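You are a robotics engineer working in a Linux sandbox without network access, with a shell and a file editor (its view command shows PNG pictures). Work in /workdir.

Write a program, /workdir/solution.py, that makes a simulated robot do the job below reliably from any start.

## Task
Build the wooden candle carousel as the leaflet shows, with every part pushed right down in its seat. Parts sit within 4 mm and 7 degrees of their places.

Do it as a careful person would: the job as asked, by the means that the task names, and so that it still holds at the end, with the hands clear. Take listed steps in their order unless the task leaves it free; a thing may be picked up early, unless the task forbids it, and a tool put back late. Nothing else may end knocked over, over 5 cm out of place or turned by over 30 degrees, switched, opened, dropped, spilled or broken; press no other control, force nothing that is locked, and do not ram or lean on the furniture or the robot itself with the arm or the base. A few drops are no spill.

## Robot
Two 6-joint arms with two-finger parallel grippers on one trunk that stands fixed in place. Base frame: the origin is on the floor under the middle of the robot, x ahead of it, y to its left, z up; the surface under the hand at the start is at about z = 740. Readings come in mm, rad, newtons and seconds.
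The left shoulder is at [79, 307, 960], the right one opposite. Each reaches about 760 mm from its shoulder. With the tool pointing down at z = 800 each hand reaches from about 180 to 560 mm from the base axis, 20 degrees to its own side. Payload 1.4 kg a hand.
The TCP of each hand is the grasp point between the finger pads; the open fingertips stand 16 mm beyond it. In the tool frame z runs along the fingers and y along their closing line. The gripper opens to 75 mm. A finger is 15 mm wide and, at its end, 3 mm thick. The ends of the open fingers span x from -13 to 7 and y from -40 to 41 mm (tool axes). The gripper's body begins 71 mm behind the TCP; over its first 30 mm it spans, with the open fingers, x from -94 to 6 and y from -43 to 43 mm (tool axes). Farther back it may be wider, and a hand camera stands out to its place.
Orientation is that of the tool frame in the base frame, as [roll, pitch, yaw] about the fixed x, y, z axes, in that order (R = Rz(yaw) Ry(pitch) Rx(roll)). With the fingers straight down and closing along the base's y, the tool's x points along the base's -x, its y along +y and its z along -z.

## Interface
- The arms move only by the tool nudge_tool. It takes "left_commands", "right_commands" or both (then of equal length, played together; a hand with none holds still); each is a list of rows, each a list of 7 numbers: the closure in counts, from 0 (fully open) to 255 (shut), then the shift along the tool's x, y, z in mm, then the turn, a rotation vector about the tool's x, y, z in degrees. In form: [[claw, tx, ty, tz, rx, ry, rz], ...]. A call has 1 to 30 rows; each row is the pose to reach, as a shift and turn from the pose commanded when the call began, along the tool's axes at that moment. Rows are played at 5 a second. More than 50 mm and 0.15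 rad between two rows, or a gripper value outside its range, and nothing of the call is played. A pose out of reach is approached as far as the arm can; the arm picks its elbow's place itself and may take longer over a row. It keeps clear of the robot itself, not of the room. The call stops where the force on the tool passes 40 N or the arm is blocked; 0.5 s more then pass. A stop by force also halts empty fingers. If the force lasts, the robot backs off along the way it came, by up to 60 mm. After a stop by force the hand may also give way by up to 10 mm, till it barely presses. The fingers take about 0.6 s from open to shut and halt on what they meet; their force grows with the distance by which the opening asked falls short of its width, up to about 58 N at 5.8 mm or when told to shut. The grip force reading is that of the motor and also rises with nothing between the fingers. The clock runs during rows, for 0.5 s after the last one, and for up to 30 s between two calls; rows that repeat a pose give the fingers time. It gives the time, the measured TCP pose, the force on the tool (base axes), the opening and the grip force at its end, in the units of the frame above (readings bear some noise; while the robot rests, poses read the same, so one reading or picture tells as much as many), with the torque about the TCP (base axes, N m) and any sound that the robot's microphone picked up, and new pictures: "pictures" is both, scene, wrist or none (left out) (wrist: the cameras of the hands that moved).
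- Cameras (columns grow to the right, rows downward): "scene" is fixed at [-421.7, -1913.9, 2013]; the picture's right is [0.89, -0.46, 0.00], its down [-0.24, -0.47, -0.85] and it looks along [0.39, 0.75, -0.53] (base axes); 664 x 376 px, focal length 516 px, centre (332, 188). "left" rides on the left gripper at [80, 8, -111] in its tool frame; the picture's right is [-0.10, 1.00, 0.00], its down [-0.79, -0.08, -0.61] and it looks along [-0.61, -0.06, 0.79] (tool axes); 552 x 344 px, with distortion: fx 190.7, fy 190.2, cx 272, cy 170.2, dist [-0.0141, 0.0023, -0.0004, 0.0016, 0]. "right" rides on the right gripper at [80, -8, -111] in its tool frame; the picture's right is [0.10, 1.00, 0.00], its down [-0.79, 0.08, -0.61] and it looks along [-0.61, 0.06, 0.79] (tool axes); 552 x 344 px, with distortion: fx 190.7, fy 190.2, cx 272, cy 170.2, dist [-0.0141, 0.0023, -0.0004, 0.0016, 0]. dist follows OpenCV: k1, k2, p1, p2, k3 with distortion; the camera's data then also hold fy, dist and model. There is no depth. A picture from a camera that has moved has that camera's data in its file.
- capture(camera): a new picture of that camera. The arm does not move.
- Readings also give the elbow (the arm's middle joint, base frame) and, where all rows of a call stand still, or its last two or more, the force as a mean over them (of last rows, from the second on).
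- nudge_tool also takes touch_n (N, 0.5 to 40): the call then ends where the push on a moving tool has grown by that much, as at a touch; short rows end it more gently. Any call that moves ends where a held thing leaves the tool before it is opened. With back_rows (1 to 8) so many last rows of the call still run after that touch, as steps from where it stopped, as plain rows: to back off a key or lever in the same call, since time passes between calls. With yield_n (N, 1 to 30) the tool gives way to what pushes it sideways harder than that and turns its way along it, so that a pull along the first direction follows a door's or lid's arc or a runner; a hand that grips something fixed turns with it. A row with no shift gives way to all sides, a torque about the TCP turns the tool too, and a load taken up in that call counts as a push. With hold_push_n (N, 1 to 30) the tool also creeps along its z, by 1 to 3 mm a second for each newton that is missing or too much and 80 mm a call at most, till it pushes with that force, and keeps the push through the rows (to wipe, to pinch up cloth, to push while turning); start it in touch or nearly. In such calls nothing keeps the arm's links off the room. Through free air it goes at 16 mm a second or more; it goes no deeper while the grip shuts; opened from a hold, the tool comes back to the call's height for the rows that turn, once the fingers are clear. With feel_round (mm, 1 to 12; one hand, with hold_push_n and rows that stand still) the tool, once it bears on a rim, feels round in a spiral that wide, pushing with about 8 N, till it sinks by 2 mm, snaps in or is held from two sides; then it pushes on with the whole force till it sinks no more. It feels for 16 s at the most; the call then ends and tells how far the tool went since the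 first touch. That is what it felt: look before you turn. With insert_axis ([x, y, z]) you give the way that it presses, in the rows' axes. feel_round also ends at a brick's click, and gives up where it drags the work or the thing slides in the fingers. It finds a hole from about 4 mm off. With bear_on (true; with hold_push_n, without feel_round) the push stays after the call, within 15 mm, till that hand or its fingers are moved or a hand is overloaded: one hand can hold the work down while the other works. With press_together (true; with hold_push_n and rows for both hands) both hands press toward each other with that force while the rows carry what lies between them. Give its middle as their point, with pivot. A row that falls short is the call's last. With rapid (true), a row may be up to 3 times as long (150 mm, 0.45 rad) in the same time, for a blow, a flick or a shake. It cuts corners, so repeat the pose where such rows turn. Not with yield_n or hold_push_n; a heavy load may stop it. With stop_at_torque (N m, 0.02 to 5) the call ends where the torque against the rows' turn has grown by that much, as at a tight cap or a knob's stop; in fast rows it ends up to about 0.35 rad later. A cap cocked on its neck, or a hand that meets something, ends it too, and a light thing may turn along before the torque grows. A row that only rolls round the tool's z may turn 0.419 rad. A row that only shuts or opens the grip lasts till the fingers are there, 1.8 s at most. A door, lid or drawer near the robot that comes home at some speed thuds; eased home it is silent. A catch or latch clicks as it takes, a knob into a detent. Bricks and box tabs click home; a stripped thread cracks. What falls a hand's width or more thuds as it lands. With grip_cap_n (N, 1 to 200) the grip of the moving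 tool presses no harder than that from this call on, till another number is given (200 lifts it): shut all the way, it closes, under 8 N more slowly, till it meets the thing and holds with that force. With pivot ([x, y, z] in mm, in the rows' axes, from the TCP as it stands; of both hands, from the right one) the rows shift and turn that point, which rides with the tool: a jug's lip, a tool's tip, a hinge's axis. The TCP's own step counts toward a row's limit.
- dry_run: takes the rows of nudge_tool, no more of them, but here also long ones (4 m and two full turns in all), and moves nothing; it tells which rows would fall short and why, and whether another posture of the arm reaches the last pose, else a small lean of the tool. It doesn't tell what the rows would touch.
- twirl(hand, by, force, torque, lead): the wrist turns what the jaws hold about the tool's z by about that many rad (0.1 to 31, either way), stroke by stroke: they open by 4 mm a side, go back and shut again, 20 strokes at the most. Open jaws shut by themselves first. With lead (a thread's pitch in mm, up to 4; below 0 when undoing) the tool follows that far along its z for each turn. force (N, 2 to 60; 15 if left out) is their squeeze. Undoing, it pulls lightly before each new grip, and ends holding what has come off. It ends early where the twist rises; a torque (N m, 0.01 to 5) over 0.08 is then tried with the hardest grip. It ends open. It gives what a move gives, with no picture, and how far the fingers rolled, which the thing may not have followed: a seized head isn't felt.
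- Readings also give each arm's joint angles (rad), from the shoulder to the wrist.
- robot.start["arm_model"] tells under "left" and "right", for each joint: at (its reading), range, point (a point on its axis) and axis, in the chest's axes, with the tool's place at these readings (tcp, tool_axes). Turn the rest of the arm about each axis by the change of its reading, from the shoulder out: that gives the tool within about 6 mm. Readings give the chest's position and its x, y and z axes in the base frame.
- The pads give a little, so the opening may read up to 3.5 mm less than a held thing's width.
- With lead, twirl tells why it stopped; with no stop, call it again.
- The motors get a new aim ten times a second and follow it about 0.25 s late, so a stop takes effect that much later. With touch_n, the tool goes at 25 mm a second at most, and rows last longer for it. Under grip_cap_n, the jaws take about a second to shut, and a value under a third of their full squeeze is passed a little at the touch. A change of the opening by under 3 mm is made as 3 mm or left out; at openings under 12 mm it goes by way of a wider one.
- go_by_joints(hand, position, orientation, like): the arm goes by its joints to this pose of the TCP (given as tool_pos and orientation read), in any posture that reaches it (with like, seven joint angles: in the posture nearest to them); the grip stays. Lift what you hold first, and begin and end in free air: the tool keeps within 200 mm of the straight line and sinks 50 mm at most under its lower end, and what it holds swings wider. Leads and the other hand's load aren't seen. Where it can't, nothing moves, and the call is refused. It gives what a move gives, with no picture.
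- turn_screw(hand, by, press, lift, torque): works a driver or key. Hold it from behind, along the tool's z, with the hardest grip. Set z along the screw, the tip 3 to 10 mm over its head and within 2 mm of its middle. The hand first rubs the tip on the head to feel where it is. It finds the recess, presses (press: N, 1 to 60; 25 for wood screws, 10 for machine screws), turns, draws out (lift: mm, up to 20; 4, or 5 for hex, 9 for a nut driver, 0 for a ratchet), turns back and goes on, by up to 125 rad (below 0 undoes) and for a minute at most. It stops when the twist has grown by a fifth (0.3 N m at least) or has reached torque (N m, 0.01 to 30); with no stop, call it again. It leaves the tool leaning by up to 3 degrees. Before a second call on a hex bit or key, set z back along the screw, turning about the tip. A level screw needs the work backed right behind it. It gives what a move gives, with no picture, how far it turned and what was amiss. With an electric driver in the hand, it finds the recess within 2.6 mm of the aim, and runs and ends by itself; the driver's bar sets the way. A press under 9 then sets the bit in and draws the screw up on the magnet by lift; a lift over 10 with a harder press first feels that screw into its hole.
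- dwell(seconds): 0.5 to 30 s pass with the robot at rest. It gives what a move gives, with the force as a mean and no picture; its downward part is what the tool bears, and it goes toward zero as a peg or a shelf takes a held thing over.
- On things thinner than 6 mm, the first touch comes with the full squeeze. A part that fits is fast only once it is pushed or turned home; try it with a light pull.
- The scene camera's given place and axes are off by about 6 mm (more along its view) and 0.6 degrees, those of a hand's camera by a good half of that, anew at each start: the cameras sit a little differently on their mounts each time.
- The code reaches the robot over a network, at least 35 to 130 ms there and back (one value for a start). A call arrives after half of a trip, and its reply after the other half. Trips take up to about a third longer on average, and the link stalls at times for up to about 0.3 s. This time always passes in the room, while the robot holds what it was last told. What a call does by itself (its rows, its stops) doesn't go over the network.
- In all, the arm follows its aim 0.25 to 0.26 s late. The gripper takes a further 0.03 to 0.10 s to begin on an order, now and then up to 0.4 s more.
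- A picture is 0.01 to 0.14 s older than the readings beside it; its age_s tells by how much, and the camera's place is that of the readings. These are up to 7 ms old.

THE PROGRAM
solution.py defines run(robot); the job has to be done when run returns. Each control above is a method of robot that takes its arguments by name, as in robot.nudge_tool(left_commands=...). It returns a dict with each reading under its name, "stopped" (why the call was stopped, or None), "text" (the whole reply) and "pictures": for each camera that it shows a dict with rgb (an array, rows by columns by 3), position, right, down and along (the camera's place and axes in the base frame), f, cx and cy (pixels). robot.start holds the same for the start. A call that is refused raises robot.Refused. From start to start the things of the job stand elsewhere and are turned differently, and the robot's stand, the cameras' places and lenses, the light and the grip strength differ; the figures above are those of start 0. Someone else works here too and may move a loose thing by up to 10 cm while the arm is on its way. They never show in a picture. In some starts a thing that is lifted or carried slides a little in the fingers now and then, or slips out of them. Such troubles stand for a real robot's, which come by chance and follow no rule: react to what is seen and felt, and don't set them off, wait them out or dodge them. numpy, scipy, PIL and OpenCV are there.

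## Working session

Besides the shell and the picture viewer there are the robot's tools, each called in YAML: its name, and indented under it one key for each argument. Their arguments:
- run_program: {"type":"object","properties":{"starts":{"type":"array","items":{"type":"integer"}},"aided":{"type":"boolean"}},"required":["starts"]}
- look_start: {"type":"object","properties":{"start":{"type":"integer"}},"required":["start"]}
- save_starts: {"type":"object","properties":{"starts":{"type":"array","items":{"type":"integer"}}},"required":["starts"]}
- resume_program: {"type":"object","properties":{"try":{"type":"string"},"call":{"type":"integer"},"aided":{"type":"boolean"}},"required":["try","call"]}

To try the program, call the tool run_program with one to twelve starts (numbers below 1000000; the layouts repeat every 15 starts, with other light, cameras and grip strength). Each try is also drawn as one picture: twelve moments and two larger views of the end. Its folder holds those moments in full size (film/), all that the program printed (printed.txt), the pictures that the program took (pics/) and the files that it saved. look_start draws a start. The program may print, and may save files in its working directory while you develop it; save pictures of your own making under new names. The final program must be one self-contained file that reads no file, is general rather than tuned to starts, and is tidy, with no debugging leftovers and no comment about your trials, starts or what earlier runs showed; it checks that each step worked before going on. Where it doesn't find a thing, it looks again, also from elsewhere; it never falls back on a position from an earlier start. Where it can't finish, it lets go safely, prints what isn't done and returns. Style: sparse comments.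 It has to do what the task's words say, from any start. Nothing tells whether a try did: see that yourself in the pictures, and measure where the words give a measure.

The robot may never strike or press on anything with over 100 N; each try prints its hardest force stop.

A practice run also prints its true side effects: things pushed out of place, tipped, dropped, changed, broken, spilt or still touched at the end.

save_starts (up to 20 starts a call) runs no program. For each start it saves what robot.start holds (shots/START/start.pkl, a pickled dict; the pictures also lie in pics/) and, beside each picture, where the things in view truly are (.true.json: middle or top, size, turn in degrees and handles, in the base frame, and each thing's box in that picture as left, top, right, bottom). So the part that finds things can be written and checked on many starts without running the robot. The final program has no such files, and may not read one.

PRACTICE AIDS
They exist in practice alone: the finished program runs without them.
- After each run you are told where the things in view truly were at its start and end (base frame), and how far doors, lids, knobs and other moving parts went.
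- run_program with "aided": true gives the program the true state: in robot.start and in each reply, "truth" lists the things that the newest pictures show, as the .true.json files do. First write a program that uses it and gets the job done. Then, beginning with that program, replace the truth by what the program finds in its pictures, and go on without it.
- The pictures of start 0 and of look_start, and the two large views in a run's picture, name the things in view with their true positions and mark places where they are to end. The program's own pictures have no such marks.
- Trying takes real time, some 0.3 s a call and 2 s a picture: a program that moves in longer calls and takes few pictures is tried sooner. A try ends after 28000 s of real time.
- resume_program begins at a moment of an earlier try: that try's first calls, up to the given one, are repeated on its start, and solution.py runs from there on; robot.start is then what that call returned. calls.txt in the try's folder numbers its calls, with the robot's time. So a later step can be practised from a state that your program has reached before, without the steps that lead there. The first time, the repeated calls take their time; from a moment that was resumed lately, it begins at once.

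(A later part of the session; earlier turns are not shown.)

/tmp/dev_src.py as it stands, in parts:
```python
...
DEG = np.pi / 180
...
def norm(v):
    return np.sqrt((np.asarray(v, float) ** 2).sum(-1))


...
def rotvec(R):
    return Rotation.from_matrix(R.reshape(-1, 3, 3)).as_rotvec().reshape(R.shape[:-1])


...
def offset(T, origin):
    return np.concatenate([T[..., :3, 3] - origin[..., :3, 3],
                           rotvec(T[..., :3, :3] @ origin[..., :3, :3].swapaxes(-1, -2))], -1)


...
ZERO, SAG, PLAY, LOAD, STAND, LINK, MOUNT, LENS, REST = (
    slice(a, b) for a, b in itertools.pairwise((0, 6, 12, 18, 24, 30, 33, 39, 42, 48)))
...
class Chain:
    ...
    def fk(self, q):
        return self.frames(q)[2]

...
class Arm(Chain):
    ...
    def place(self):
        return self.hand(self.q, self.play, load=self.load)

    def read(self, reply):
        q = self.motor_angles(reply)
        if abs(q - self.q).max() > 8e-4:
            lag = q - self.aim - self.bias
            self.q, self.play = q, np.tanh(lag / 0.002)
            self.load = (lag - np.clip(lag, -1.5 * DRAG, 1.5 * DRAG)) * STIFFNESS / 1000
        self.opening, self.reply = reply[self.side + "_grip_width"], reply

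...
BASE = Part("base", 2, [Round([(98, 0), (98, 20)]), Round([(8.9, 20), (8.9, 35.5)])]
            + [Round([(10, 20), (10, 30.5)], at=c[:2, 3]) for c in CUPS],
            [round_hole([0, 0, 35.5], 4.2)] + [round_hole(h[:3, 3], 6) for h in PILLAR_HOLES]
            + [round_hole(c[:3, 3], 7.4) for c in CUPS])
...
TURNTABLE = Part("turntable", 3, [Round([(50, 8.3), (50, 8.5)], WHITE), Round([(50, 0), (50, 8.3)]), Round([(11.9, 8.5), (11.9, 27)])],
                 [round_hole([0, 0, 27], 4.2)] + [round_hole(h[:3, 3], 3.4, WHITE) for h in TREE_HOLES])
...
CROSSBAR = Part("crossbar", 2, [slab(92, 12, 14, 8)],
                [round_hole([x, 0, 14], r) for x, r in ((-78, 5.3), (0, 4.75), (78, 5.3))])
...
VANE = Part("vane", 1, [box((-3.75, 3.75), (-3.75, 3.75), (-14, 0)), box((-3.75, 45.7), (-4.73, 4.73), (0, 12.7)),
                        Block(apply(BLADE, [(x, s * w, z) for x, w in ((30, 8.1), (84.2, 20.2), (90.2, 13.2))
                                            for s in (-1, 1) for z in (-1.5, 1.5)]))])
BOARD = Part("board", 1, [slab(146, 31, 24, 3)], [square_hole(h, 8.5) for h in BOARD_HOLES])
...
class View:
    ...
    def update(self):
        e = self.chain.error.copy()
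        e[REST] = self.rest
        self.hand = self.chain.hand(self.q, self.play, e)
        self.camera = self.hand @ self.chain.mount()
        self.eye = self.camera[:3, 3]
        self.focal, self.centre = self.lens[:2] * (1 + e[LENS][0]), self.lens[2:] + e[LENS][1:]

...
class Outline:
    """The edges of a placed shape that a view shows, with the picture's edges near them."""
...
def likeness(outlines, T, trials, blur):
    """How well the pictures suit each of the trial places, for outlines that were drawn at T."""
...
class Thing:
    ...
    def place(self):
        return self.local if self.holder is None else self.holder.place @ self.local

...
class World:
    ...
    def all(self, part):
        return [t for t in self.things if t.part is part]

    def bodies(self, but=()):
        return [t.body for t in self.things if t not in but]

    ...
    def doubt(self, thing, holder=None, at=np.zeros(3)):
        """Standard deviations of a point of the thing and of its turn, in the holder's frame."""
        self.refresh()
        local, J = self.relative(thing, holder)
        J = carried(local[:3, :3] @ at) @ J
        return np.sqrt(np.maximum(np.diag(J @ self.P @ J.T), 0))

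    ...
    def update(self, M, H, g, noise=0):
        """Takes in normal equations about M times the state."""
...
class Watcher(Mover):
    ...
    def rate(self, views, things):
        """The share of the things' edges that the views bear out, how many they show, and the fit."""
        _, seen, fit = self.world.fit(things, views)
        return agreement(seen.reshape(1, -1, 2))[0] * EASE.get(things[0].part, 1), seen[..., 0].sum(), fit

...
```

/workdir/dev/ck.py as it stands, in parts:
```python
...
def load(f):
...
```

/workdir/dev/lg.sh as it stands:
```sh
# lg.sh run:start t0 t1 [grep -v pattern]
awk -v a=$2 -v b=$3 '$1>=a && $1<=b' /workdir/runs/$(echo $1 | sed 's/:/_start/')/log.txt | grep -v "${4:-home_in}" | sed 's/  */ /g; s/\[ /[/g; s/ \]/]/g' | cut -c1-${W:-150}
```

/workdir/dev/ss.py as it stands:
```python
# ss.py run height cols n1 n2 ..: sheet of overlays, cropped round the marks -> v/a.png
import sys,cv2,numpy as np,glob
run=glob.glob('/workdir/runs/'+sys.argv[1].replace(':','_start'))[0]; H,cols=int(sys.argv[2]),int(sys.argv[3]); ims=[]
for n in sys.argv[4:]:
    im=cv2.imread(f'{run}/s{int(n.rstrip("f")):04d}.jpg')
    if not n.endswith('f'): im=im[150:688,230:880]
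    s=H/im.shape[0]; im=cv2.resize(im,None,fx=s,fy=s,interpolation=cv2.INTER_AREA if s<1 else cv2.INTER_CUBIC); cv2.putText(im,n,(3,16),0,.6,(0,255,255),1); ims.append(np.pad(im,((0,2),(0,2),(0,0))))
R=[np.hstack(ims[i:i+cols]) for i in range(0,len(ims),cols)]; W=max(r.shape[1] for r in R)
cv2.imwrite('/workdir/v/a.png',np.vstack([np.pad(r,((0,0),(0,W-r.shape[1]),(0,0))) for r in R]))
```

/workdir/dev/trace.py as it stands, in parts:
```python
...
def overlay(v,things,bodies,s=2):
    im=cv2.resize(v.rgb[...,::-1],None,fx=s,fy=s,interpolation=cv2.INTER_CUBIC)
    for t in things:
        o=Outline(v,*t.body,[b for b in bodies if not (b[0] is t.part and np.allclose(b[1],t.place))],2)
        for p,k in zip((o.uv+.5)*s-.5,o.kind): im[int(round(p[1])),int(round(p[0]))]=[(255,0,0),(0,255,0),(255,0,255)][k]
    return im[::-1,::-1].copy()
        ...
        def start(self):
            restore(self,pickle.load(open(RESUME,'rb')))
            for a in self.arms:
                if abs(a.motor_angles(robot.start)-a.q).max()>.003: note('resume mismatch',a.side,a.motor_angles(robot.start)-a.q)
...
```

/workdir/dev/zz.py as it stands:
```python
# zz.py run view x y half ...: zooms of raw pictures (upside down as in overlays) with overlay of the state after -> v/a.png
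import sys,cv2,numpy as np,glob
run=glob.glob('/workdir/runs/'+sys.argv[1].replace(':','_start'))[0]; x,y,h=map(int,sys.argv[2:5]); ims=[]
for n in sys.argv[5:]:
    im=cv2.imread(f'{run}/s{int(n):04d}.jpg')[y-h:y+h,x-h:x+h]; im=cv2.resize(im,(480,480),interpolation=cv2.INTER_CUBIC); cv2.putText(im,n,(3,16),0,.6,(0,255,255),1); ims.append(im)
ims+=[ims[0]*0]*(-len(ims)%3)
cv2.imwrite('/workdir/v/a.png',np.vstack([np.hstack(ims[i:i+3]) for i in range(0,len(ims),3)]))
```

View /workdir/v/a.png

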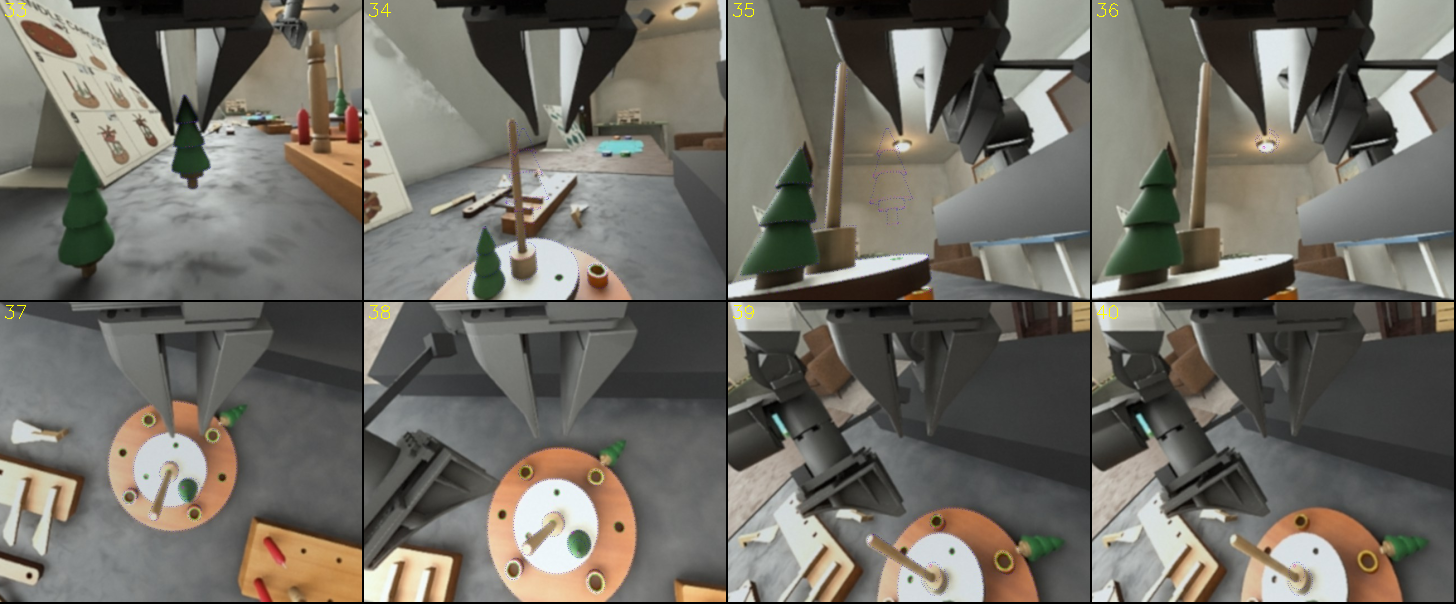

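```bash
cd /workdir && grep -h "REPLY" runs/034_start*/log.txt | cut -c8-110 | sed 's/row [0-9]*/row/' | sort | uniq -c; grep -n "heard" runs/034_start*/log.txt | cut -c10-80; sh dev/lg.sh 034:6 160 460 | grep -v "## ck\|at grasp"; head -3 runs/034_start0/calls.txt; awk 'NR>=262 && NR<=268' runs/034_start0/calls.txt | cut -c1-200
```

```text
      1 REPLY ['heard: thud']
      5 REPLY ['stopped in row (left hand): the held thing left the tool; the commanded pose is now the measu
      2 REPLY ['stopped in row (right hand): the held thing left the tool; the commanded pose is now the meas
      1 REPLY ['stops so far: 1, the hardest at 40 N', 'stopped in row (left hand): the force on the tool pas
     30 REPLY ['stops so far: 1, the hardest at 40 N']
start0/log.txt:112: 391.9 REPLY ['heard: thud']
 170.7 width 6.7 of 7.8
 172.3 see#6 v34 spin* 0.75
 172.3 in hand [-0.3 1.1 -0.5 -1.1 0.2 -1.] 6.7
 172.3 seat spindle [492.5 34.7 743.1] 0.0
 176.4 see#7 v35 base 0.34 spin* 0.70
 178.7 lookout 7546 50 c3.9 hid 0.0 d232 el28 az105
 184.4 see#8 v36,37 base 0.07 spin* 0.73
 184.4 TROUBLE Trouble("the thing or its holder isn't where it should be")
 187.4 see#9 v38 spin* 0.78
 187.4 seat spindle [444.4 66.7 735.7] 0.0
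 194.6 see#10 v39 base 0.16 spin* 0.71
 194.6 look for base [437.9 87.5 747.7]
 194.6 found 0 0.71 [492.9 36.2 757.6]
 194.6 see#11 v39 base 0.71
 194.6 TROUBLE Trouble('a thing had to be looked for')
 199.0 see#12 v40 spin* 0.72
 199.0 seat spindle [493. 36.1 744.1] 0.0
 201.2 see#13 v41 base 0.15 spin* 0.73
 203.3 lookout 7396 50 c3.5 hid 0.0 d234 el34 az88
 208.7 see#14 v42,43 base 0.64 spin* 0.74
 213.2 homed [1.8 0.2 5.6] [0. -0.5 -0.2] Fz 1.4 w 6.7
 213.2 see#15 v44,45 base 0.67 spin* 0.70
 213.2 seen [4.7 0.5 7.4] [0.3 -0.3 -0.5] Fz 1.4 w 6.7
 223.0 homed [2.6 0. 5.4] [0.1 0.1 -0.5] Fz 1.5 w 6.7
 223.0 see#16 v46,47 base 0.67 spin* 0.72
 223.0 seen [2.9 -0.6 5.4] [0.3 0.3 -0.9] Fz 1.5 w 6.7
 232.9 homed [2.7 0.2 5.3] [0.4 0.2 -0.8] Fz 1.5 w 6.7
 234.2 touch [2. -1.6 2.5] [0.7 0.5 -1.1] Fz 2.8 w 6.7
 235.8 slid [-1.5 -0.2 -7.4] [0.3 0.6 -0.2] Fz 1.0 w 6.7
 239.3 see#17 v48,49 base 0.67 spin* 0.74
 239.3 entered? [-0.1 0.4 -12.1] [0.1 -0.1 -0.2] Fz -0.5 w 6.7
 242.4 pressed [-1.2 1. 1.1] [0.4 0. -0.2] Fz 12.2 w 6.7
 243.4 see#18 v50,51 base 0.67 spin* 0.73
 243.4 eased [-0.4 0.1 0.6] [0.4 0.1 -0.4] Fz 0.9 w 6.7
 247.9 see#19 v52,53 base 0.70 spin 0.76
 247.9 released [-0.1 -0. 0.6] [-0.1 0.2 -0.4] Fz -0.6 w 24.8
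 247.9 direct none
 247.9 fetch left c8.1 w24 at [-3. 5. 31.] tilt 38->37 from [658. 255. 740.] to [342. 167. 740.]
 247.9 grasp turntable left c8.1 w24 at [-3. 5. 31.] tilt 38->37 from [658. 255. 740.] to [342. 167. 740.]
 262.9 see#20 v54 turn 0.81 pill 0.58 pill 0.49
 264.7 see#21 v55 turn 0.76 pill 0.54
 264.7 TROUBLE Trouble("the grasp doesn't suit")
 268.4 direct none
 268.4 fetch none
 282.1 see#22 v56,57 turn 0.79
 282.1 direct none
 282.1 fetch none
 282.1 grasp pillar left c16.0 w17 at [-3. -10. 69.] tilt 61->30 from [540. 245. 751.] to [337. 101. 749.]
 317.0 see#23 v58 rack 0.80 turn 0.69 pill 0.56 pill 0.49 cand 0.73 cand 0.81
 319.0 see#24 v59 rack 0.74 turn 0.65 pill 0.57 pill 0.47 cand 0.76 cand 0.74
 334.0 width 16.8 of 17.3
 335.6 see#25 v60 pill* 0.47
 335.6 in hand [-0.2 0.4 1.6 0.9 -0.4 1.7] 16.8
 335.6 set down pillar [337.1 101. 748.9] -3.6
 344.3 see#26 v61 base 0.62 pill* 0.35
 353.2 see#27 v62 pill 0.53 tree 0.89
 353.2 direct none
 353.2 fetch left c5.5 w24 at [-3. 3. 28.] tilt 38->38 from [662. 255. 739.] to [378. 366. 740.]
 353.2 grasp turntable left c5.5 w24 at [-3. 3. 28.] tilt 38->38 from [662. 255. 739.] to [378. 366. 740.]
 365.7 see#28 v63 turn 0.79 pill 0.51
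 367.7 see#29 v64 rack 0.77 turn 0.76
 378.4 width 22.1 of 23.8
 380.0 see#30 v65 turn* 0.70
 380.0 in hand [-0.5 0.9 1.8 0. -0.3 1.8] 21.8
 380.0 set down turntable [377.6 365.6 740.] -3.7
 385.4 see#31 v66 rack 0.75 turn* 0.68 hub 0.41 cand 0.77
 394.3 see#32 v67 rack 0.79 turn 0.73 hub 0.34
 394.3 direct left c4.3 w24 at [-5. 8. 30.] tilt 57->57 from [375. 365. 740.] to [494. 35. 784.]
 394.3 grasp turntable left c4.3 w24 at [-5. 8. 30.] tilt 57->57 from [375. 365. 740.] to [494. 35. 784.]
 398.4 see#33 v68 rack 0.76 turn 0.73 hub 0.36
 400.4 see#34 v69 rack 0.53 turn 0.65 hub 0.33
 407.1 width 22.9 of 23.8
 408.8 see#35 v70 turn* 0.61
 408.8 in hand [0.8 -0.2 -1.4 0.4 -0.4 0.7] 22.9
 408.8 seat turntable [493.9 34.6 783.6] 1.6
 413.4 see#36 v71 turn* 0.50 spin 0.71
 415.5 lookout 5834 50 c3.7 hid 0.1 d211 el21 az79
 420.8 see#37 v72,73 base 0.70 turn* 0.53 spin 0.79
 431.8 homed [-0. -1.3 2.9] [0.3 -0.1 0.4] Fz 0.0 w 22.9
 431.8 see#38 v74,75 base 0.70 turn* 0.55 spin 0.81
 431.8 seen [0.1 -0.3 3.] [0.2 0.1 0.5] Fz 0.0 w 22.9
 431.8 homed [0.1 -0.3 3.] [0.2 0.1 0.5] Fz 0.0 w 22.9
 433.9 sunk [-0.7 -1.4 -4.9] [0.8 0.9 0.2] Fz 1.8 w 22.9
 435.3 sunk [-1.1 -2.4 -9.2] [1.1 1.3 0.2] Fz 1.2 w 22.9
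 436.3 see#39 v76,77 base 0.70 turn* 0.59 spin 0.82
 436.3 entered? [-0.3 -0.4 -9.2] [1.1 1.3 -0.1] Fz -0.1 w 22.9
 443.1 pressed [1.3 0.3 -0.5] [0.4 -0.6 -0.1] Fz 7.2 w 22.9
 444.3 see#40 v78,79 base 0.51 turn* 0.62 spin 0.74
 444.3 eased [0.9 -0.6 1.1] [1.4 1.3 -0.2] Fz -0.7 w 22.9
 449.0 see#41 v80,81 base 0.57 spin 0.78 turn 0.64
 449.0 released [0.9 -0.5 0.9] [1.2 0.6 -0.4] Fz -6.2 w 40.9
 449.0 direct left c0.5 w21 at [-4. 2. 32.] tilt 52->51 from [364. -33. 740.] to [465. 51. 785.]
 449.0 grasp tree left c0.5 w21 at [-4. 2. 32.] tilt 52->51 from [364. -33. 740.] to [465. 51. 785.]
1 0.1 s capture
2 0.2 s capture
3 2.4 s nudge_tool
262 401.7 s capture
263 401.8 s capture
264 403.6 s go_by_joints
265 404.4 s go_by_joints
266 404.5 s capture
267 406.6 s nudge_tool
268 411.6 s nudge_tool
```

```bash
cd /workdir && cat runs/034_start*/log.txt | grep "home_in 8" | sed 's/  */ /g' | shuf -n 14 --random-source=solution.py | cut -c1-80; sh dev/lg.sh 034:6 0 165; python3 dev/ss.py 034:6 250 4 3f 7f 8f 13f;  cp v/a.png v/b.png
```

```text
 772.3 home_in 8 [ 0. -0. 0. 1.7 -0.6 0. ] -3.2
 457.6 home_in 8 [ 0. 0. 0. 1.3 -0.3 0. ] 0.67
1070.0 home_in 8 [0. 0. 0. 0.5 1.5 0. ] 3.99
 416.3 home_in 8 [-0.8 -0. 0. -0.1 0. 0. ] -0.52
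 871.9 home_in 8 [-0.6 0. 0. -3.4 0. 0. ] 10.58
1060.9 home_in 8 [0. 0. 0.9 0. 0.1 0. ] 0.93
1260.4 home_in 8 [ 0. 0. 0. -0. 0.3 0. ] 1.23
 829.1 home_in 8 [ 0. -0. 0.4 0. 0.3 0. ] -0.07
 744.2 home_in 8 [ 0.3 -0. 0. 4.1 0. 0. ] -4.3
 536.3 home_in 8 [ 0. -0. 0. 4.2 0.2 0. ] -8.94
1169.2 home_in 8 [0. 0. 0.3 0. 0.7 0. ] 5.03
1102.4 home_in 8 [ 0. 0. 0. 0. -0.4 0. ] 5.95
1327.2 home_in 8 [ 0. -0. 0. -0.7 0.3 0. ] -0.39
1071.3 home_in 8 [ 0. -0. -0.5 0. -0.4 0. ] -1.45
 85.7 base left c10.6 w18 at [0. 5. 39.] tilt 30->30 from [538. 32. 739.] to [491. 38. 739.] [3.3] [1.9 3.2]
 85.7 grasp base left c10.6 w18 at [0. 5. 39.] tilt 30->30 from [538. 32. 739.] to [491. 38. 739.]
 121.8 see#1 v29 base 0.66
 123.8 see#2 v30 base 0.62
 133.0 at grasp [0.3 -0.1 -0.3 -0.1 -0.1 0.]
 135.1 width 17.6 of 17.8
 144.5 see#3 v31 base 0.59
 144.5 ## ck 1 cpu 59 real 392 rss 214 347
 144.5 direct left c2.0 w8 at [-0. -1. 130.] tilt 24->22 from [542. 296. 743.] to [492. 36. 743.]
 144.5 grasp spindle left c2.0 w8 at [-0. -1. 130.] tilt 24->22 from [542. 296. 743.] to [492. 36. 743.]
 150.8 see#4 v32 rack 0.84 turn 0.75 spin 0.63 pill 0.59 pill 0.61
 152.8 see#5 v33 rack 0.84 turn 0.80 spin 0.76 pill 0.57 pill 0.67 cand 0.77 cand 0.71 cand 0.73
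```

View /workdir/v/b.png

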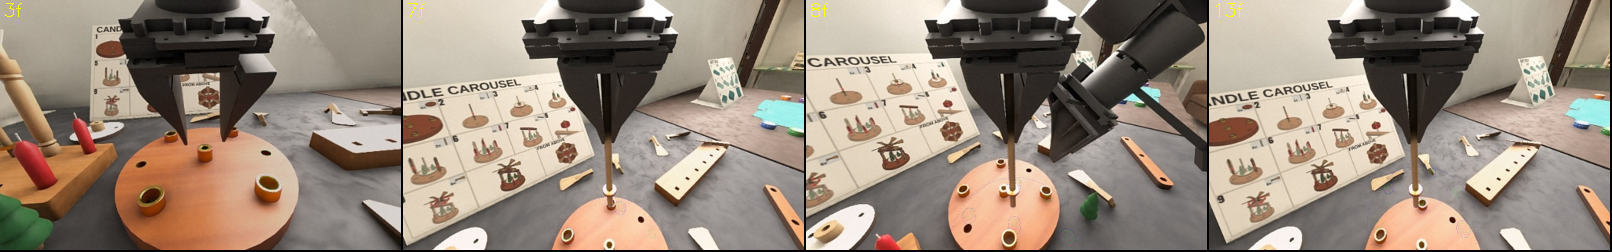

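```bash
cd /workdir && cat > /tmp/d1.py <<'EOF'
exec(open('/workdir/dev/ck.py').read())
for n in (31,35,36,37,38,39,41):
    j=load(f'/workdir/runs/034_start6/v{n:04d}.pkl'); b=j.world.all(BASE)[0]
    print(n,j.a.side,b.place[:3,3],rotvec(b.place[:3,:3])/DEG,'doubt',j.world.doubt(b)*[1,1,1,57,57,57],'rel',j.world.doubt(b,j.a)*[1,1,1,57,57,57],j.rate([j.v],[b])[:2],'tool',j.a.place[:3,3])
EOF
export OMP_NUM_THREADS=1 OPENBLAS_NUM_THREADS=1; python3 /tmp/d1.py; python3 dev/zz.py 034:6 560 580 105 7 13 14
```

```text
31 left [492.7  36.3 738.8] [ 0.   0.  88.4] doubt [3.5 3.5 0.3 0.1 0.1 4. ] rel [3.7 4.4 2.2 2.  0.1 3.5] (np.float64(0.5899168724773062), np.float64(396.0)) tool [470.8  37.2 806.2]
35 left [492.5  34.7 738.8] [ 0.  0. 88.] doubt [1.6 1.6 0.3 0.1 0.1 0.3] rel [0.9 0.7 0.8 0.1 0.1 0.2] (np.float64(0.0727056471945952), np.float64(235.0)) tool [485.2  35.5 954.4]
36 right [444.3  66.6 731.4] [-1.5  1.  76.8] doubt [1.7 1.6 0.9 0.5 0.4 0.4] rel [1.2 1.  1.3 0.6 0.4 0.3] (np.float64(0.0603302118678601), np.float64(323.0)) tool [418.8 -51.6 839.8]
37 left [444.3  66.6 731.4] [-1.5  1.  76.8] doubt [1.7 1.6 0.9 0.5 0.4 0.4] rel [1.  0.9 1.2 0.5 0.5 0.3] (np.float64(0.08281738134768721), np.float64(244.0)) tool [445.9  67.7 924. ]
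38 left [444.4  66.6 731.4] [-1.5  1.  76.7] doubt [1.7 1.7 0.9 0.5 0.4 0.6] rel [1.1 0.9 1.2 0.6 0.5 0.5] (np.float64(0.08090549232458678), np.float64(244.0)) tool [446.3  67.4 924.9]
39 left [444.4  66.6 731.5] [-1.5  1.  76.7] doubt [1.7 1.7 0.9 0.5 0.4 0.6] rel [0.9 0.9 1.2 0.6 0.4 0.5] (np.float64(0.08763393889625803), np.float64(205.0)) tool [ 428.5   80.8 1007.7]
41 left [493.   36.2 739.8] [ 0.2 -0.4 87.9] doubt [1.5 1.5 0.3 0.1 0.1 0.3] rel [0.8 0.8 0.8 0.1 0.1 0.3] (np.float64(0.0869887014491292), np.float64(256.0)) tool [487.   44.  951.8]
```

View /workdir/v/a.png

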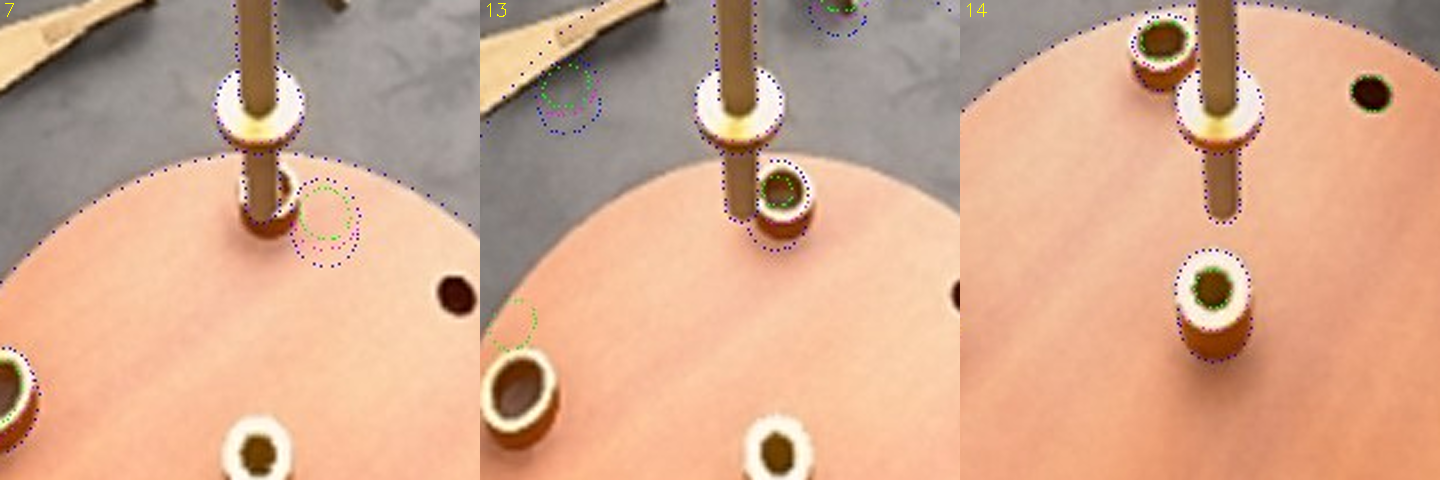

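```bash
cd /workdir && ls runs/034_start6/pics | sed -n '60,90p' | tr '\n' ' '; grep -n capture runs/034_start6/calls.txt | sed -n '33,43p' | tr '\n' ';'; cat > /tmp/d1.py <<'EOF'
exec(open('/workdir/dev/ck.py').read())
import json,glob
J=sorted(glob.glob('/workdir/runs/034_start6/pics/*.json')); J=[f for f in J if 'true' not in f]; print(len(J),J[:4])
for n in (34,35,36,37,39,41,43):
    j=load(f'/workdir/runs/034_start6/v{n:04d}.pkl'); a=j.a; C=a.fk(a.q)@a.mount0
    best=min(J,key=lambda f:norm(np.array(json.load(open(f))['position'])-C[:3,3])); d=json.load(open(best))
    T=pickle.load(open(f'/workdir/runs/034_start6/v{n:04d}.pkl','rb'))[3]
    print(n,best[-16:],np.array(d['position'])-C[:3,3],(np.array(d['along'])-C[:3,2])*57,d.get('age_s'),'q',a.q*57.3,'aim-q',(a.aim-a.q)*57.3,[t['centre'] for t in T if 'base' in t['name']])
EOF
python3 /tmp/d1.py
```

```text
142 ['/workdir/runs/034_start6/pics/000_left.json', '/workdir/runs/034_start6/pics/000_right.json', '/workdir/runs/034_start6/pics/000_scene.json', '/workdir/runs/034_start6/pics/001_left.json']
34 cs/123_left.json [ 0.3 -0.9 -0.2] [-0.1  0.1 -0.1] 0.097 q [-2.  37.9 72.3 54.  87.5 -5.5] aim-q [ 0.1 -0.7 -1.2  1.  -0.  -0.4] [[480.0, 52.0, 758.0]]
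35 cs/126_left.json [-0.5 -0.3 -0.1] [-0.1  0.1 -0.2] 0.098 q [29.2 54.1 30.8 83.8 89.1 -2.1] aim-q [-0.  -0.9  0.4 -1.5  0.3  0.2] [[480.0, 52.0, 758.0]]
36 s/129_right.json [-1.6  0.6 -0.1] [-0.   0.1 -0.1] 0.088 q [ 35.7  20.1 121.6  -0.8  96.   41.7] aim-q [-0.3  0.9  0.5 -1.1 -0.   0.1] [[480.0, 52.0, 758.0]]
37 cs/130_left.json [-0.3 -0.7 -0.5] [ 0.   0.1 -0. ] 0.083 q [ 27.4  28.9  81.9  52.2  83.3 -13.5] aim-q [-0.5  1.1 -0.8  1.  -0.6 -0.7] [[480.0, 52.0, 758.0]]
39 cs/141_left.json [ 0.  -0.6 -0. ] [-0.   0.1 -0.1] 0.079 q [27.7 26.7 65.5 73.  90.4  5.5] aim-q [ 0.5 -1.4 -0.1  0.5  0.6  0.5] [[480.0, 52.0, 758.0]]
41 cs/143_left.json [-0.5 -0.5  2.1] [ 0.  -0.1  0.1] 0.1 q [28.8 53.5 32.6 83.3 89.9 -2.3] aim-q [ 0.4 -0.1 -1.8 -0.8 -0.6 -0.3] [[480.0, 52.0, 758.0]]
43 cs/148_left.json [-0.2 -0.6 -0.3] [ 0.  0. -0.] 0.077 q [ 29.7  52.1  40.7  73.4  84.9 -16.4] aim-q [ 0.2  1.1 -0.2 -0.6 -0.5 -0.3] [[480.0, 52.0, 758.0]]
```

```bash
cd /workdir && cat > /tmp/d1.py <<'EOF'
exec(open('/workdir/dev/ck.py').read())
ims=[]
for n in (35,41,43):
    j=load(f'/workdir/runs/034_start6/v{n:04d}.pkl'); a=j.a; b=j.world.all(BASE)[0]
    print(n,'hand-fk',offset(a.place,a.fk(a.q))*[1,1,1,57,57,57],'view',offset(j.v.hand,a.place)*[1,1,1,57,57,57],a.load,a.play)
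    ims.append(overlay(j.v,j.world.things,j.world.bodies(),1.5))
print(a.error[ZERO]*57,a.error[SAG]*1e3,a.error[LOAD]*57,a.error[STAND])
cv2.imwrite('v/a.png',np.hstack(ims[::2]))
EOF
python3 /tmp/d1.py
```

```text
35 hand-fk [  9.9 -30.6   2.4  -3.5  -6.2  -1.9] view [ 0.1 -0.1  0.  -0.  -0.  -0. ] [ 0.   0.  -0.1  0.2  0.   0. ] [ 0.5  1.  -1.   1.  -1.  -1. ]
41 hand-fk [ 11.2 -29.4   2.5  -3.4  -6.3  -1.6] view [ 0.1 -0.1  0.2 -0.  -0.  -0. ] [-0.2  0.   1.2  0.   0.   0. ] [-1.   0.   1.   1.   1.   0.8]
43 hand-fk [ 10.3 -29.7   4.5  -3.4  -6.3  -1.6] view [-0.  0. -0.  0.  0.  0.] [ 0.  -0.1  0.   0.   0.   0. ] [-0.9 -1.  -1.   1.   1.   1. ]
[ 1.8 -0.4  0.3 -7.7 -0.4  0.1] [0.  0.6 0.5 2.6 5.1 5.1] [0.  0.  0.  0.1 0.1 0.1] [-7.7 -0.6  2.2  0.  -0.  -0. ]
```

View /workdir/v/a.png

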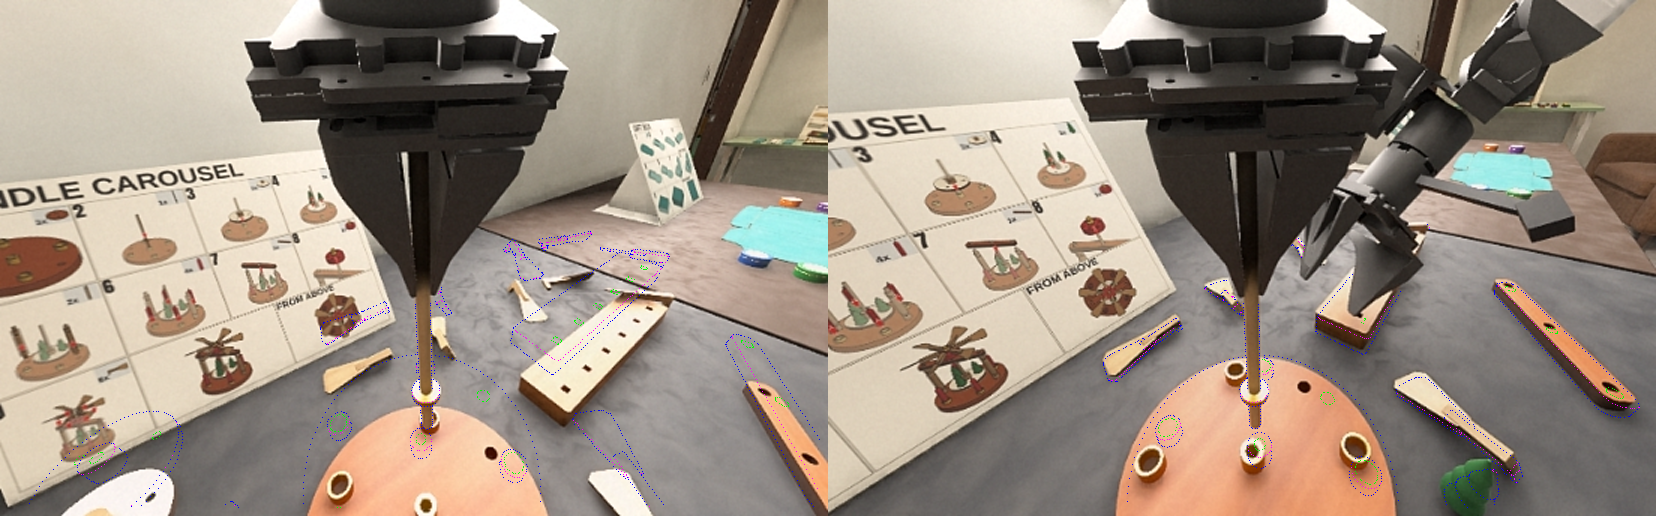

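```bash
cd /workdir && cat > /tmp/d1.py <<'EOF'
exec(open('/workdir/dev/ck.py').read())
from scipy.optimize import minimize
print(np.array(pickle.load(open('runs/034_start6/start.pkl','rb'))['arm_model']['left']['range'])*57.3)
for n in (35,41):
    j=load(f'/workdir/runs/034_start6/v{n:04d}.pkl'); a=j.a; v=j.v; q0=v.q.copy()
    th=[t for t in j.world.things if t.holder is None and t.part in (BASE,BOARD,CROSSBAR,TURNTABLE,VANE)]
    def f(d,blur):
        v.q=q0+d; v.update(); O=[Outline(v,*t.body,[],5) for t in th]; O=[o for o in O if len(o.P)]
        return likeness(O,np.eye(4),np.eye(4)[None],blur)[0]
    for k in (1,2,3):
        D=np.arange(-16,17,1.); s=[f(np.eye(6)[k]*d*DEG,2.5) for d in D]; print(n,k,D[np.argmax(s)],round(max(s),2))
    r=minimize(lambda x:-f(np.r_[0,x,0,0]*DEG,1.5),[0,0,D[np.argmax(s)]],method='Powell',options=dict(maxfev=150)); print(r.x,r.fun)
EOF
python3 /tmp/d1.py
```

```text
[[-148.  173.]
 [ -88.  118.]
 [   0.    0.]
 [   2.  175.]
 [ -88.   88.]
 [   2.  178.]
 [-118.  118.]]
35 1 -6.0 0.31
35 2 -6.0 0.57
35 3 -8.0 0.25
[-0.1  0.  -7.5] -0.2268011294209206
41 1 -7.0 0.3
41 2 -7.0 0.56
41 3 -9.0 0.22
[ 0.2 -0.  -9. ] -0.18088565335348974
```

```bash
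cd /workdir; ls; ls src dev; wc -l src/*.py; cat dev/limits; ls runs | tail -20
```

```text
dev
pics
runs
shots
solution.py
src
start0
v
dev:
__pycache__
allk.sh
an1.py
an2.py
an3.py
an4.py
an5.py
an6.py
an7.py
an8.py
build.py
cam.py
ck.py
cl.py
closeups.py
dims.py
ed.py
fake.py
fake2.py
hand1.py
kin.py
kinsim.py
ks.sh
ld.py
lg.sh
lib0.py
lib1.py
lib2.py
limits
lock0
lock1
maps.py
mk7.py
mont.py
plot.py
r0.py
r1.py
rect.py
sfm.py
sh.py
ss.py
sv.py
t_board.py
t_cal.py
t_find.py
t_holds.py
t_plan.py
t_plan2.py
t_turn.py
t_turn2.py
top.py
topv.py
trace.py
truths.py
vis.py
x_trees.py
zz.py

src:
00_head.py
05_shape.py
10_arm.py
12_motion.py
15_parts.py
20_view.py
30_calib.py
35_fit.py
40_world.py
45_room.py
50_grasps.py
55_plan.py
60_survey.py
62_find.py
64_move.py
66_look.py
70_handle.py
75_seat.py
80_job.py
    96 src/00_head.py
   181 src/05_shape.py
   125 src/10_arm.py
   161 src/12_motion.py
    98 src/15_parts.py
   142 src/20_view.py
    99 src/30_calib.py
   133 src/35_fit.py
   154 src/40_world.py
   156 src/45_room.py
   156 src/50_grasps.py
   101 src/55_plan.py
    30 src/60_survey.py
   243 src/62_find.py
   121 src/64_move.py
   201 src/66_look.py
   220 src/70_handle.py
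   257 src/75_seat.py
   223 src/80_job.py
  2897 total
dict(trouble=8,sim=2400,real=3900)
031_start7
032_start10
032_start11
032_start12
032_start13
032_start14
032_start8
032_start9
033_start0
033_start1
033_start5
033_start7
034_start0
034_start1
034_start3
034_start4
034_start5
034_start6
034_start7
034_start8
```

```bash
cd /workdir; cat src/00_head.py src/10_arm.py
```

```text
"""Builds the candle carousel: spindle, turntable, trees, pillars, candles, crossbar, hub, vanes."""
import collections
import contextlib
import copy
import functools
import itertools

import cv2
import numpy as np
from scipy import ndimage
from scipy.linalg import block_diag
from scipy.spatial import ConvexHull, cKDTree
from scipy.spatial.transform import Rotation

UP = np.array([0.0, 0.0, 1.0])
EX, EY = np.eye(3)[:2]
ORIGIN = np.zeros(3)
DEG = np.pi / 180
TABLE = 740.0
SIDES = ("left", "right")
RANDOM = np.random.default_rng(0)


# ---------------------------------------------------------------- geometry

def unit(v):
    v = np.asarray(v, float)
    return v / np.maximum(np.linalg.norm(v, axis=-1, keepdims=True), 1e-12)


def norm(v):
    return np.sqrt((np.asarray(v, float) ** 2).sum(-1))


def skew(v):
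    m = np.zeros(v.shape[:-1] + (3, 3))
    m[..., 2, 1], m[..., 0, 2], m[..., 1, 0] = v[..., 0], v[..., 1], v[..., 2]
    return m - m.swapaxes(-1, -2)


def rotation(v):
    v = np.asarray(v, float)
    a = np.maximum(norm(v), 1e-12)[..., None, None]
    k = skew(v) / a
    return np.eye(3) + np.sin(a) * k + (1 - np.cos(a)) * (k @ k)


def rotvec(R):
    return Rotation.from_matrix(R.reshape(-1, 3, 3)).as_rotvec().reshape(R.shape[:-1])


def pose(p=(0, 0, 0), R=np.eye(3)):
    p = np.asarray(p, float)
    T = np.zeros(np.broadcast_shapes(p.shape[:-1], R.shape[:-2]) + (4, 4))
    T[..., :3, :3], T[..., :3, 3], T[..., 3, 3] = R, p, 1
    return T


def turn(axis, angle):
    return pose(R=rotation(np.multiply.outer(angle, axis)))


def inv(T):
    Rt = T[..., :3, :3].swapaxes(-1, -2)
    return pose(-(Rt @ T[..., :3, 3:])[..., 0], Rt)


def apply(T, P):
    P = np.asarray(P, float)
    if P.ndim == 1:
        return T[..., :3, :3] @ P + T[..., :3, 3]
    return P @ T[..., :3, :3].swapaxes(-1, -2) + T[..., None, :3, 3]


def moved(T, twist):
    """T shifted and turned about its own origin, along the outer axes."""
    return pose(T[..., :3, 3] + twist[..., :3], rotation(twist[..., 3:]) @ T[..., :3, :3])


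def offset(T, origin):
    return np.concatenate([T[..., :3, 3] - origin[..., :3, 3],
                           rotvec(T[..., :3, :3] @ origin[..., :3, :3].swapaxes(-1, -2))], -1)


def shifted(T, d):
    return pose(d) @ T


def wrap(a):
    return (a + np.pi) % (2 * np.pi) - np.pi


def aimed(heading, tilt):
    """Tool orientation with level jaws, the fingers leaning by tilt toward heading."""
    return turn(UP, heading) @ turn(EY, np.pi - np.asarray(tilt))


# ---------------------------------------------------------------- arm

JOINTS = [0, 1, 3, 4, 5, 6]
# Errors of an arm: joint zeros, sag per N m, play by last motion, play by load, the arm's mounting,
# link lengths, the camera's mounting, its lens, and what is left over in the present posture.
ZERO, SAG, PLAY, LOAD, STAND, LINK, MOUNT, LENS, REST = (
    slice(a, b) for a, b in itertools.pairwise((0, 6, 12, 18, 24, 30, 33, 39, 42, 48)))
ERRORS = 48
ERROR_MEAN = np.zeros(ERRORS)
ERROR_MEAN[SAG] = 0, 7e-4, 4e-4, 5e-3, 6e-3, 5e-3
ERROR_MEAN[PLAY] = 2.7e-3, 6e-4, 1e-4, 1e-4, 1.2e-3, 8e-4
ERROR_MEAN[LOAD] = 0, 5e-4, 0, 1e-3, 1e-3, 1e-3
ERROR_SPREAD = np.r_[0.015, 0.012, 0.012, 0.04, 0.04, 0.04, 1e-6, 2e-4, 5e-4, 2e-3, 3e-3, 2e-3, [4e-4] * 6,
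                     1e-6, 1e-3, 1e-6, [1e-3] * 3, 4, 4, 4, 0.012, 0.012, 1e-6, [2e-3] * 3,
                     [2.5] * 3, [0.004] * 3, 0.006, 0.6, 0.6, [0.3] * 3, [1.2e-3] * 3]


class Chain:
    """Kinematics of one arm, with the errors between its motors and its hand."""

    def __init__(self, start, side):
        model, chest = start["arm_model"][side], np.array(start["chest position"])
        self.side, self.sign = side, 1 if side == "left" else -1
        self.at = np.array(model["at"])[JOINTS]
        self.low, self.high = np.array(model["range"])[JOINTS].T
        self.points = np.array(model["point"])[JOINTS] + chest
        self.axes = unit(np.array(model["axis"])[JOINTS])
        self.tool = pose(np.array(model["tcp"]) + chest,
                         Rotation.from_matrix(np.array(model["tool_axes"]).T).as_matrix())
        roll = self.tool[:3, 2]
        wrist = self.points[5] + roll * ((self.points[4] - self.points[5]) @ roll)
        self.wrist = apply(inv(self.tool), wrist)
        self.reach0 = norm((self.points[1] - self.points[0])[:2])
        self.links = norm(np.diff([*self.points[1:4], wrist], axis=0))
        self.plain0 = self.plain_angles(self.tool)[0]
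        self.sense = np.sign(np.diag(self.plain_angles(self.fk(self.at + 0.01 * np.eye(6)))[0] - self.plain0))
        along = unit([-0.6095, -0.0600 * self.sign, 0.7906])
        right = unit(np.cross([-0.7868, -0.0770 * self.sign, -0.6123], along))
        self.mount0 = pose([80, 8.2 * self.sign, -111], np.array([right, np.cross(along, right), along]).T)
        self.error, self.cast = ERROR_MEAN.copy(), np.ones(3)

    def frames(self, q):
        q = np.asarray(q, float)
        R = rotation((q - self.at)[..., None] * self.axes)
        steps = pose(self.points - (R @ self.points[..., None])[..., 0], R)
        for j in range(1, 6):
            steps[..., j, :, :] = steps[..., j - 1, :, :] @ steps[..., j, :, :]
        points = (steps[..., :3, :3] @ self.points[..., None])[..., 0] + steps[..., :3, 3]
        axes = (steps[..., :3, :3] @ self.axes[..., None])[..., 0]
        return points, axes, steps[..., 5, :, :] @ self.tool

    def fk(self, q):
        return self.frames(q)[2]

    def jacobian(self, q, point=None):
        points, axes, T = self.frames(q)
        return np.c_[np.cross(axes, (T[:3, 3] if point is None else point) - points), axes].T

    def plain_angles(self, T):
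        w = apply(T, self.wrist) - [*self.points[0, :2], self.points[1, 2]]
        azimuth = np.arctan2(w[..., 1], w[..., 0])
        R = rotation(np.multiply.outer(-azimuth, UP)) @ T[..., :3, :3]
        pitch = np.arctan2(R[..., 0, 2], -R[..., 2, 2])
        a, b, c = self.links
        r = np.hypot(w[..., 0], w[..., 1]) - self.reach0 - c * np.sin(pitch)
        z = w[..., 2] + c * np.cos(pitch)
        bend = (r * r + z * z - a * a - b * b) / (2 * a * b)
        elbow = np.arccos(np.clip(bend, -1, 1))
        upper = np.arctan2(z, r) + np.arctan2(b * np.sin(elbow), a + b * np.cos(elbow))
        angles = [azimuth, upper, elbow, pitch - upper + elbow, np.arcsin(np.clip(R[..., 1, 2], -1, 1)),
                  np.arctan2(R[..., 1, 0], R[..., 1, 1])]
        return np.stack(angles, -1), bend

    def ik(self, T):
        """Joint angles, and the least room (rad) that they leave to a limit; below 0 is out of reach."""
        angles, bend = self.plain_angles(T)
        q = self.at + self.sense * (angles - self.plain0)
        room = np.minimum(q - self.low, self.high - q).min(-1)
        return q, np.minimum(room, np.where(bend < 1, 0.5 * (angles[..., 2] - 0.2), 0.9 - bend))

    def weight_torque(self, q):
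        P, axes, T = self.frames(q)
        masses = [(P[..., 1, :] + P[..., 2, :]) / 2, (P[..., 2, :] + P[..., 3, :]) / 2,
                  (P[..., 3, :] + P[..., 4, :]) / 2, P[..., 5, :], apply(T, [-35.0, 0, -100])]
        torque = 0
        for k, (centre, kg) in enumerate(zip(masses, (1.3, 1.0, 0.45, 0.4, 0.8))):
            moment = (np.cross(centre[..., None, :] - P, -UP) * axes).sum(-1)
            torque = torque + 9.81e-3 * kg * moment * (np.arange(6) <= k + 1)
        return torque

    def hand(self, q, play=0, error=None, load=0):
        """Where the tool truly is at these motor angles."""
        e = self.error if error is None else error
        torque = self.weight_torque(q) + load
        P, _, T = self.frames(q + e[..., ZERO] + e[..., SAG] * torque + e[..., PLAY] * play
                              + e[..., LOAD] * np.tanh(torque / 0.1))
        T = shifted(T, (np.diff(P[..., 1:5, :], axis=-2) * e[..., LINK, None]).sum(-2))
        stand = pose(self.points[0])
        return moved(moved(stand, e[..., STAND]) @ inv(stand) @ T, e[..., REST])

    def mount(self, error=None):
        return moved(self.mount0, (self.error if error is None else error)[..., MOUNT])

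    def solve(self, T, rounds=1):
        """Motor angles that truly bring the tool to T, and their room."""
        q, room = self.ik(T)
        for _ in range(rounds):
            q, room = self.ik(T @ inv(self.hand(q)) @ self.fk(q))
        return q, room

    def error_jacobian(self, q, play, camera):
        e = self.error + np.r_[np.zeros((1, ERRORS)), 1e-5 * np.eye(ERRORS)]
        T = self.hand(q, play, e) @ (self.mount(e) if camera else np.eye(4))
        return offset(T[1:], T[0]).T / 1e-5

    def motor_angles(self, reading):
        """Joint readings, refined by the finer reading of the tool's place."""
        q = np.array(reading[self.side + "_joint angles"])[JOINTS]
        T = pose(reading[self.side + "_tool_pos"],
                 Rotation.from_euler("xyz", reading[self.side + "_orientation"]).as_matrix())
        w = np.r_[[1 / 0.08] * 3, [1 / 4e-4] * 3]
        J = self.jacobian(q) * w[:, None]
        return q + np.linalg.solve(J.T @ J + np.eye(6) / 4e-4 ** 2, J.T @ (w * offset(T, self.fk(q))))
```

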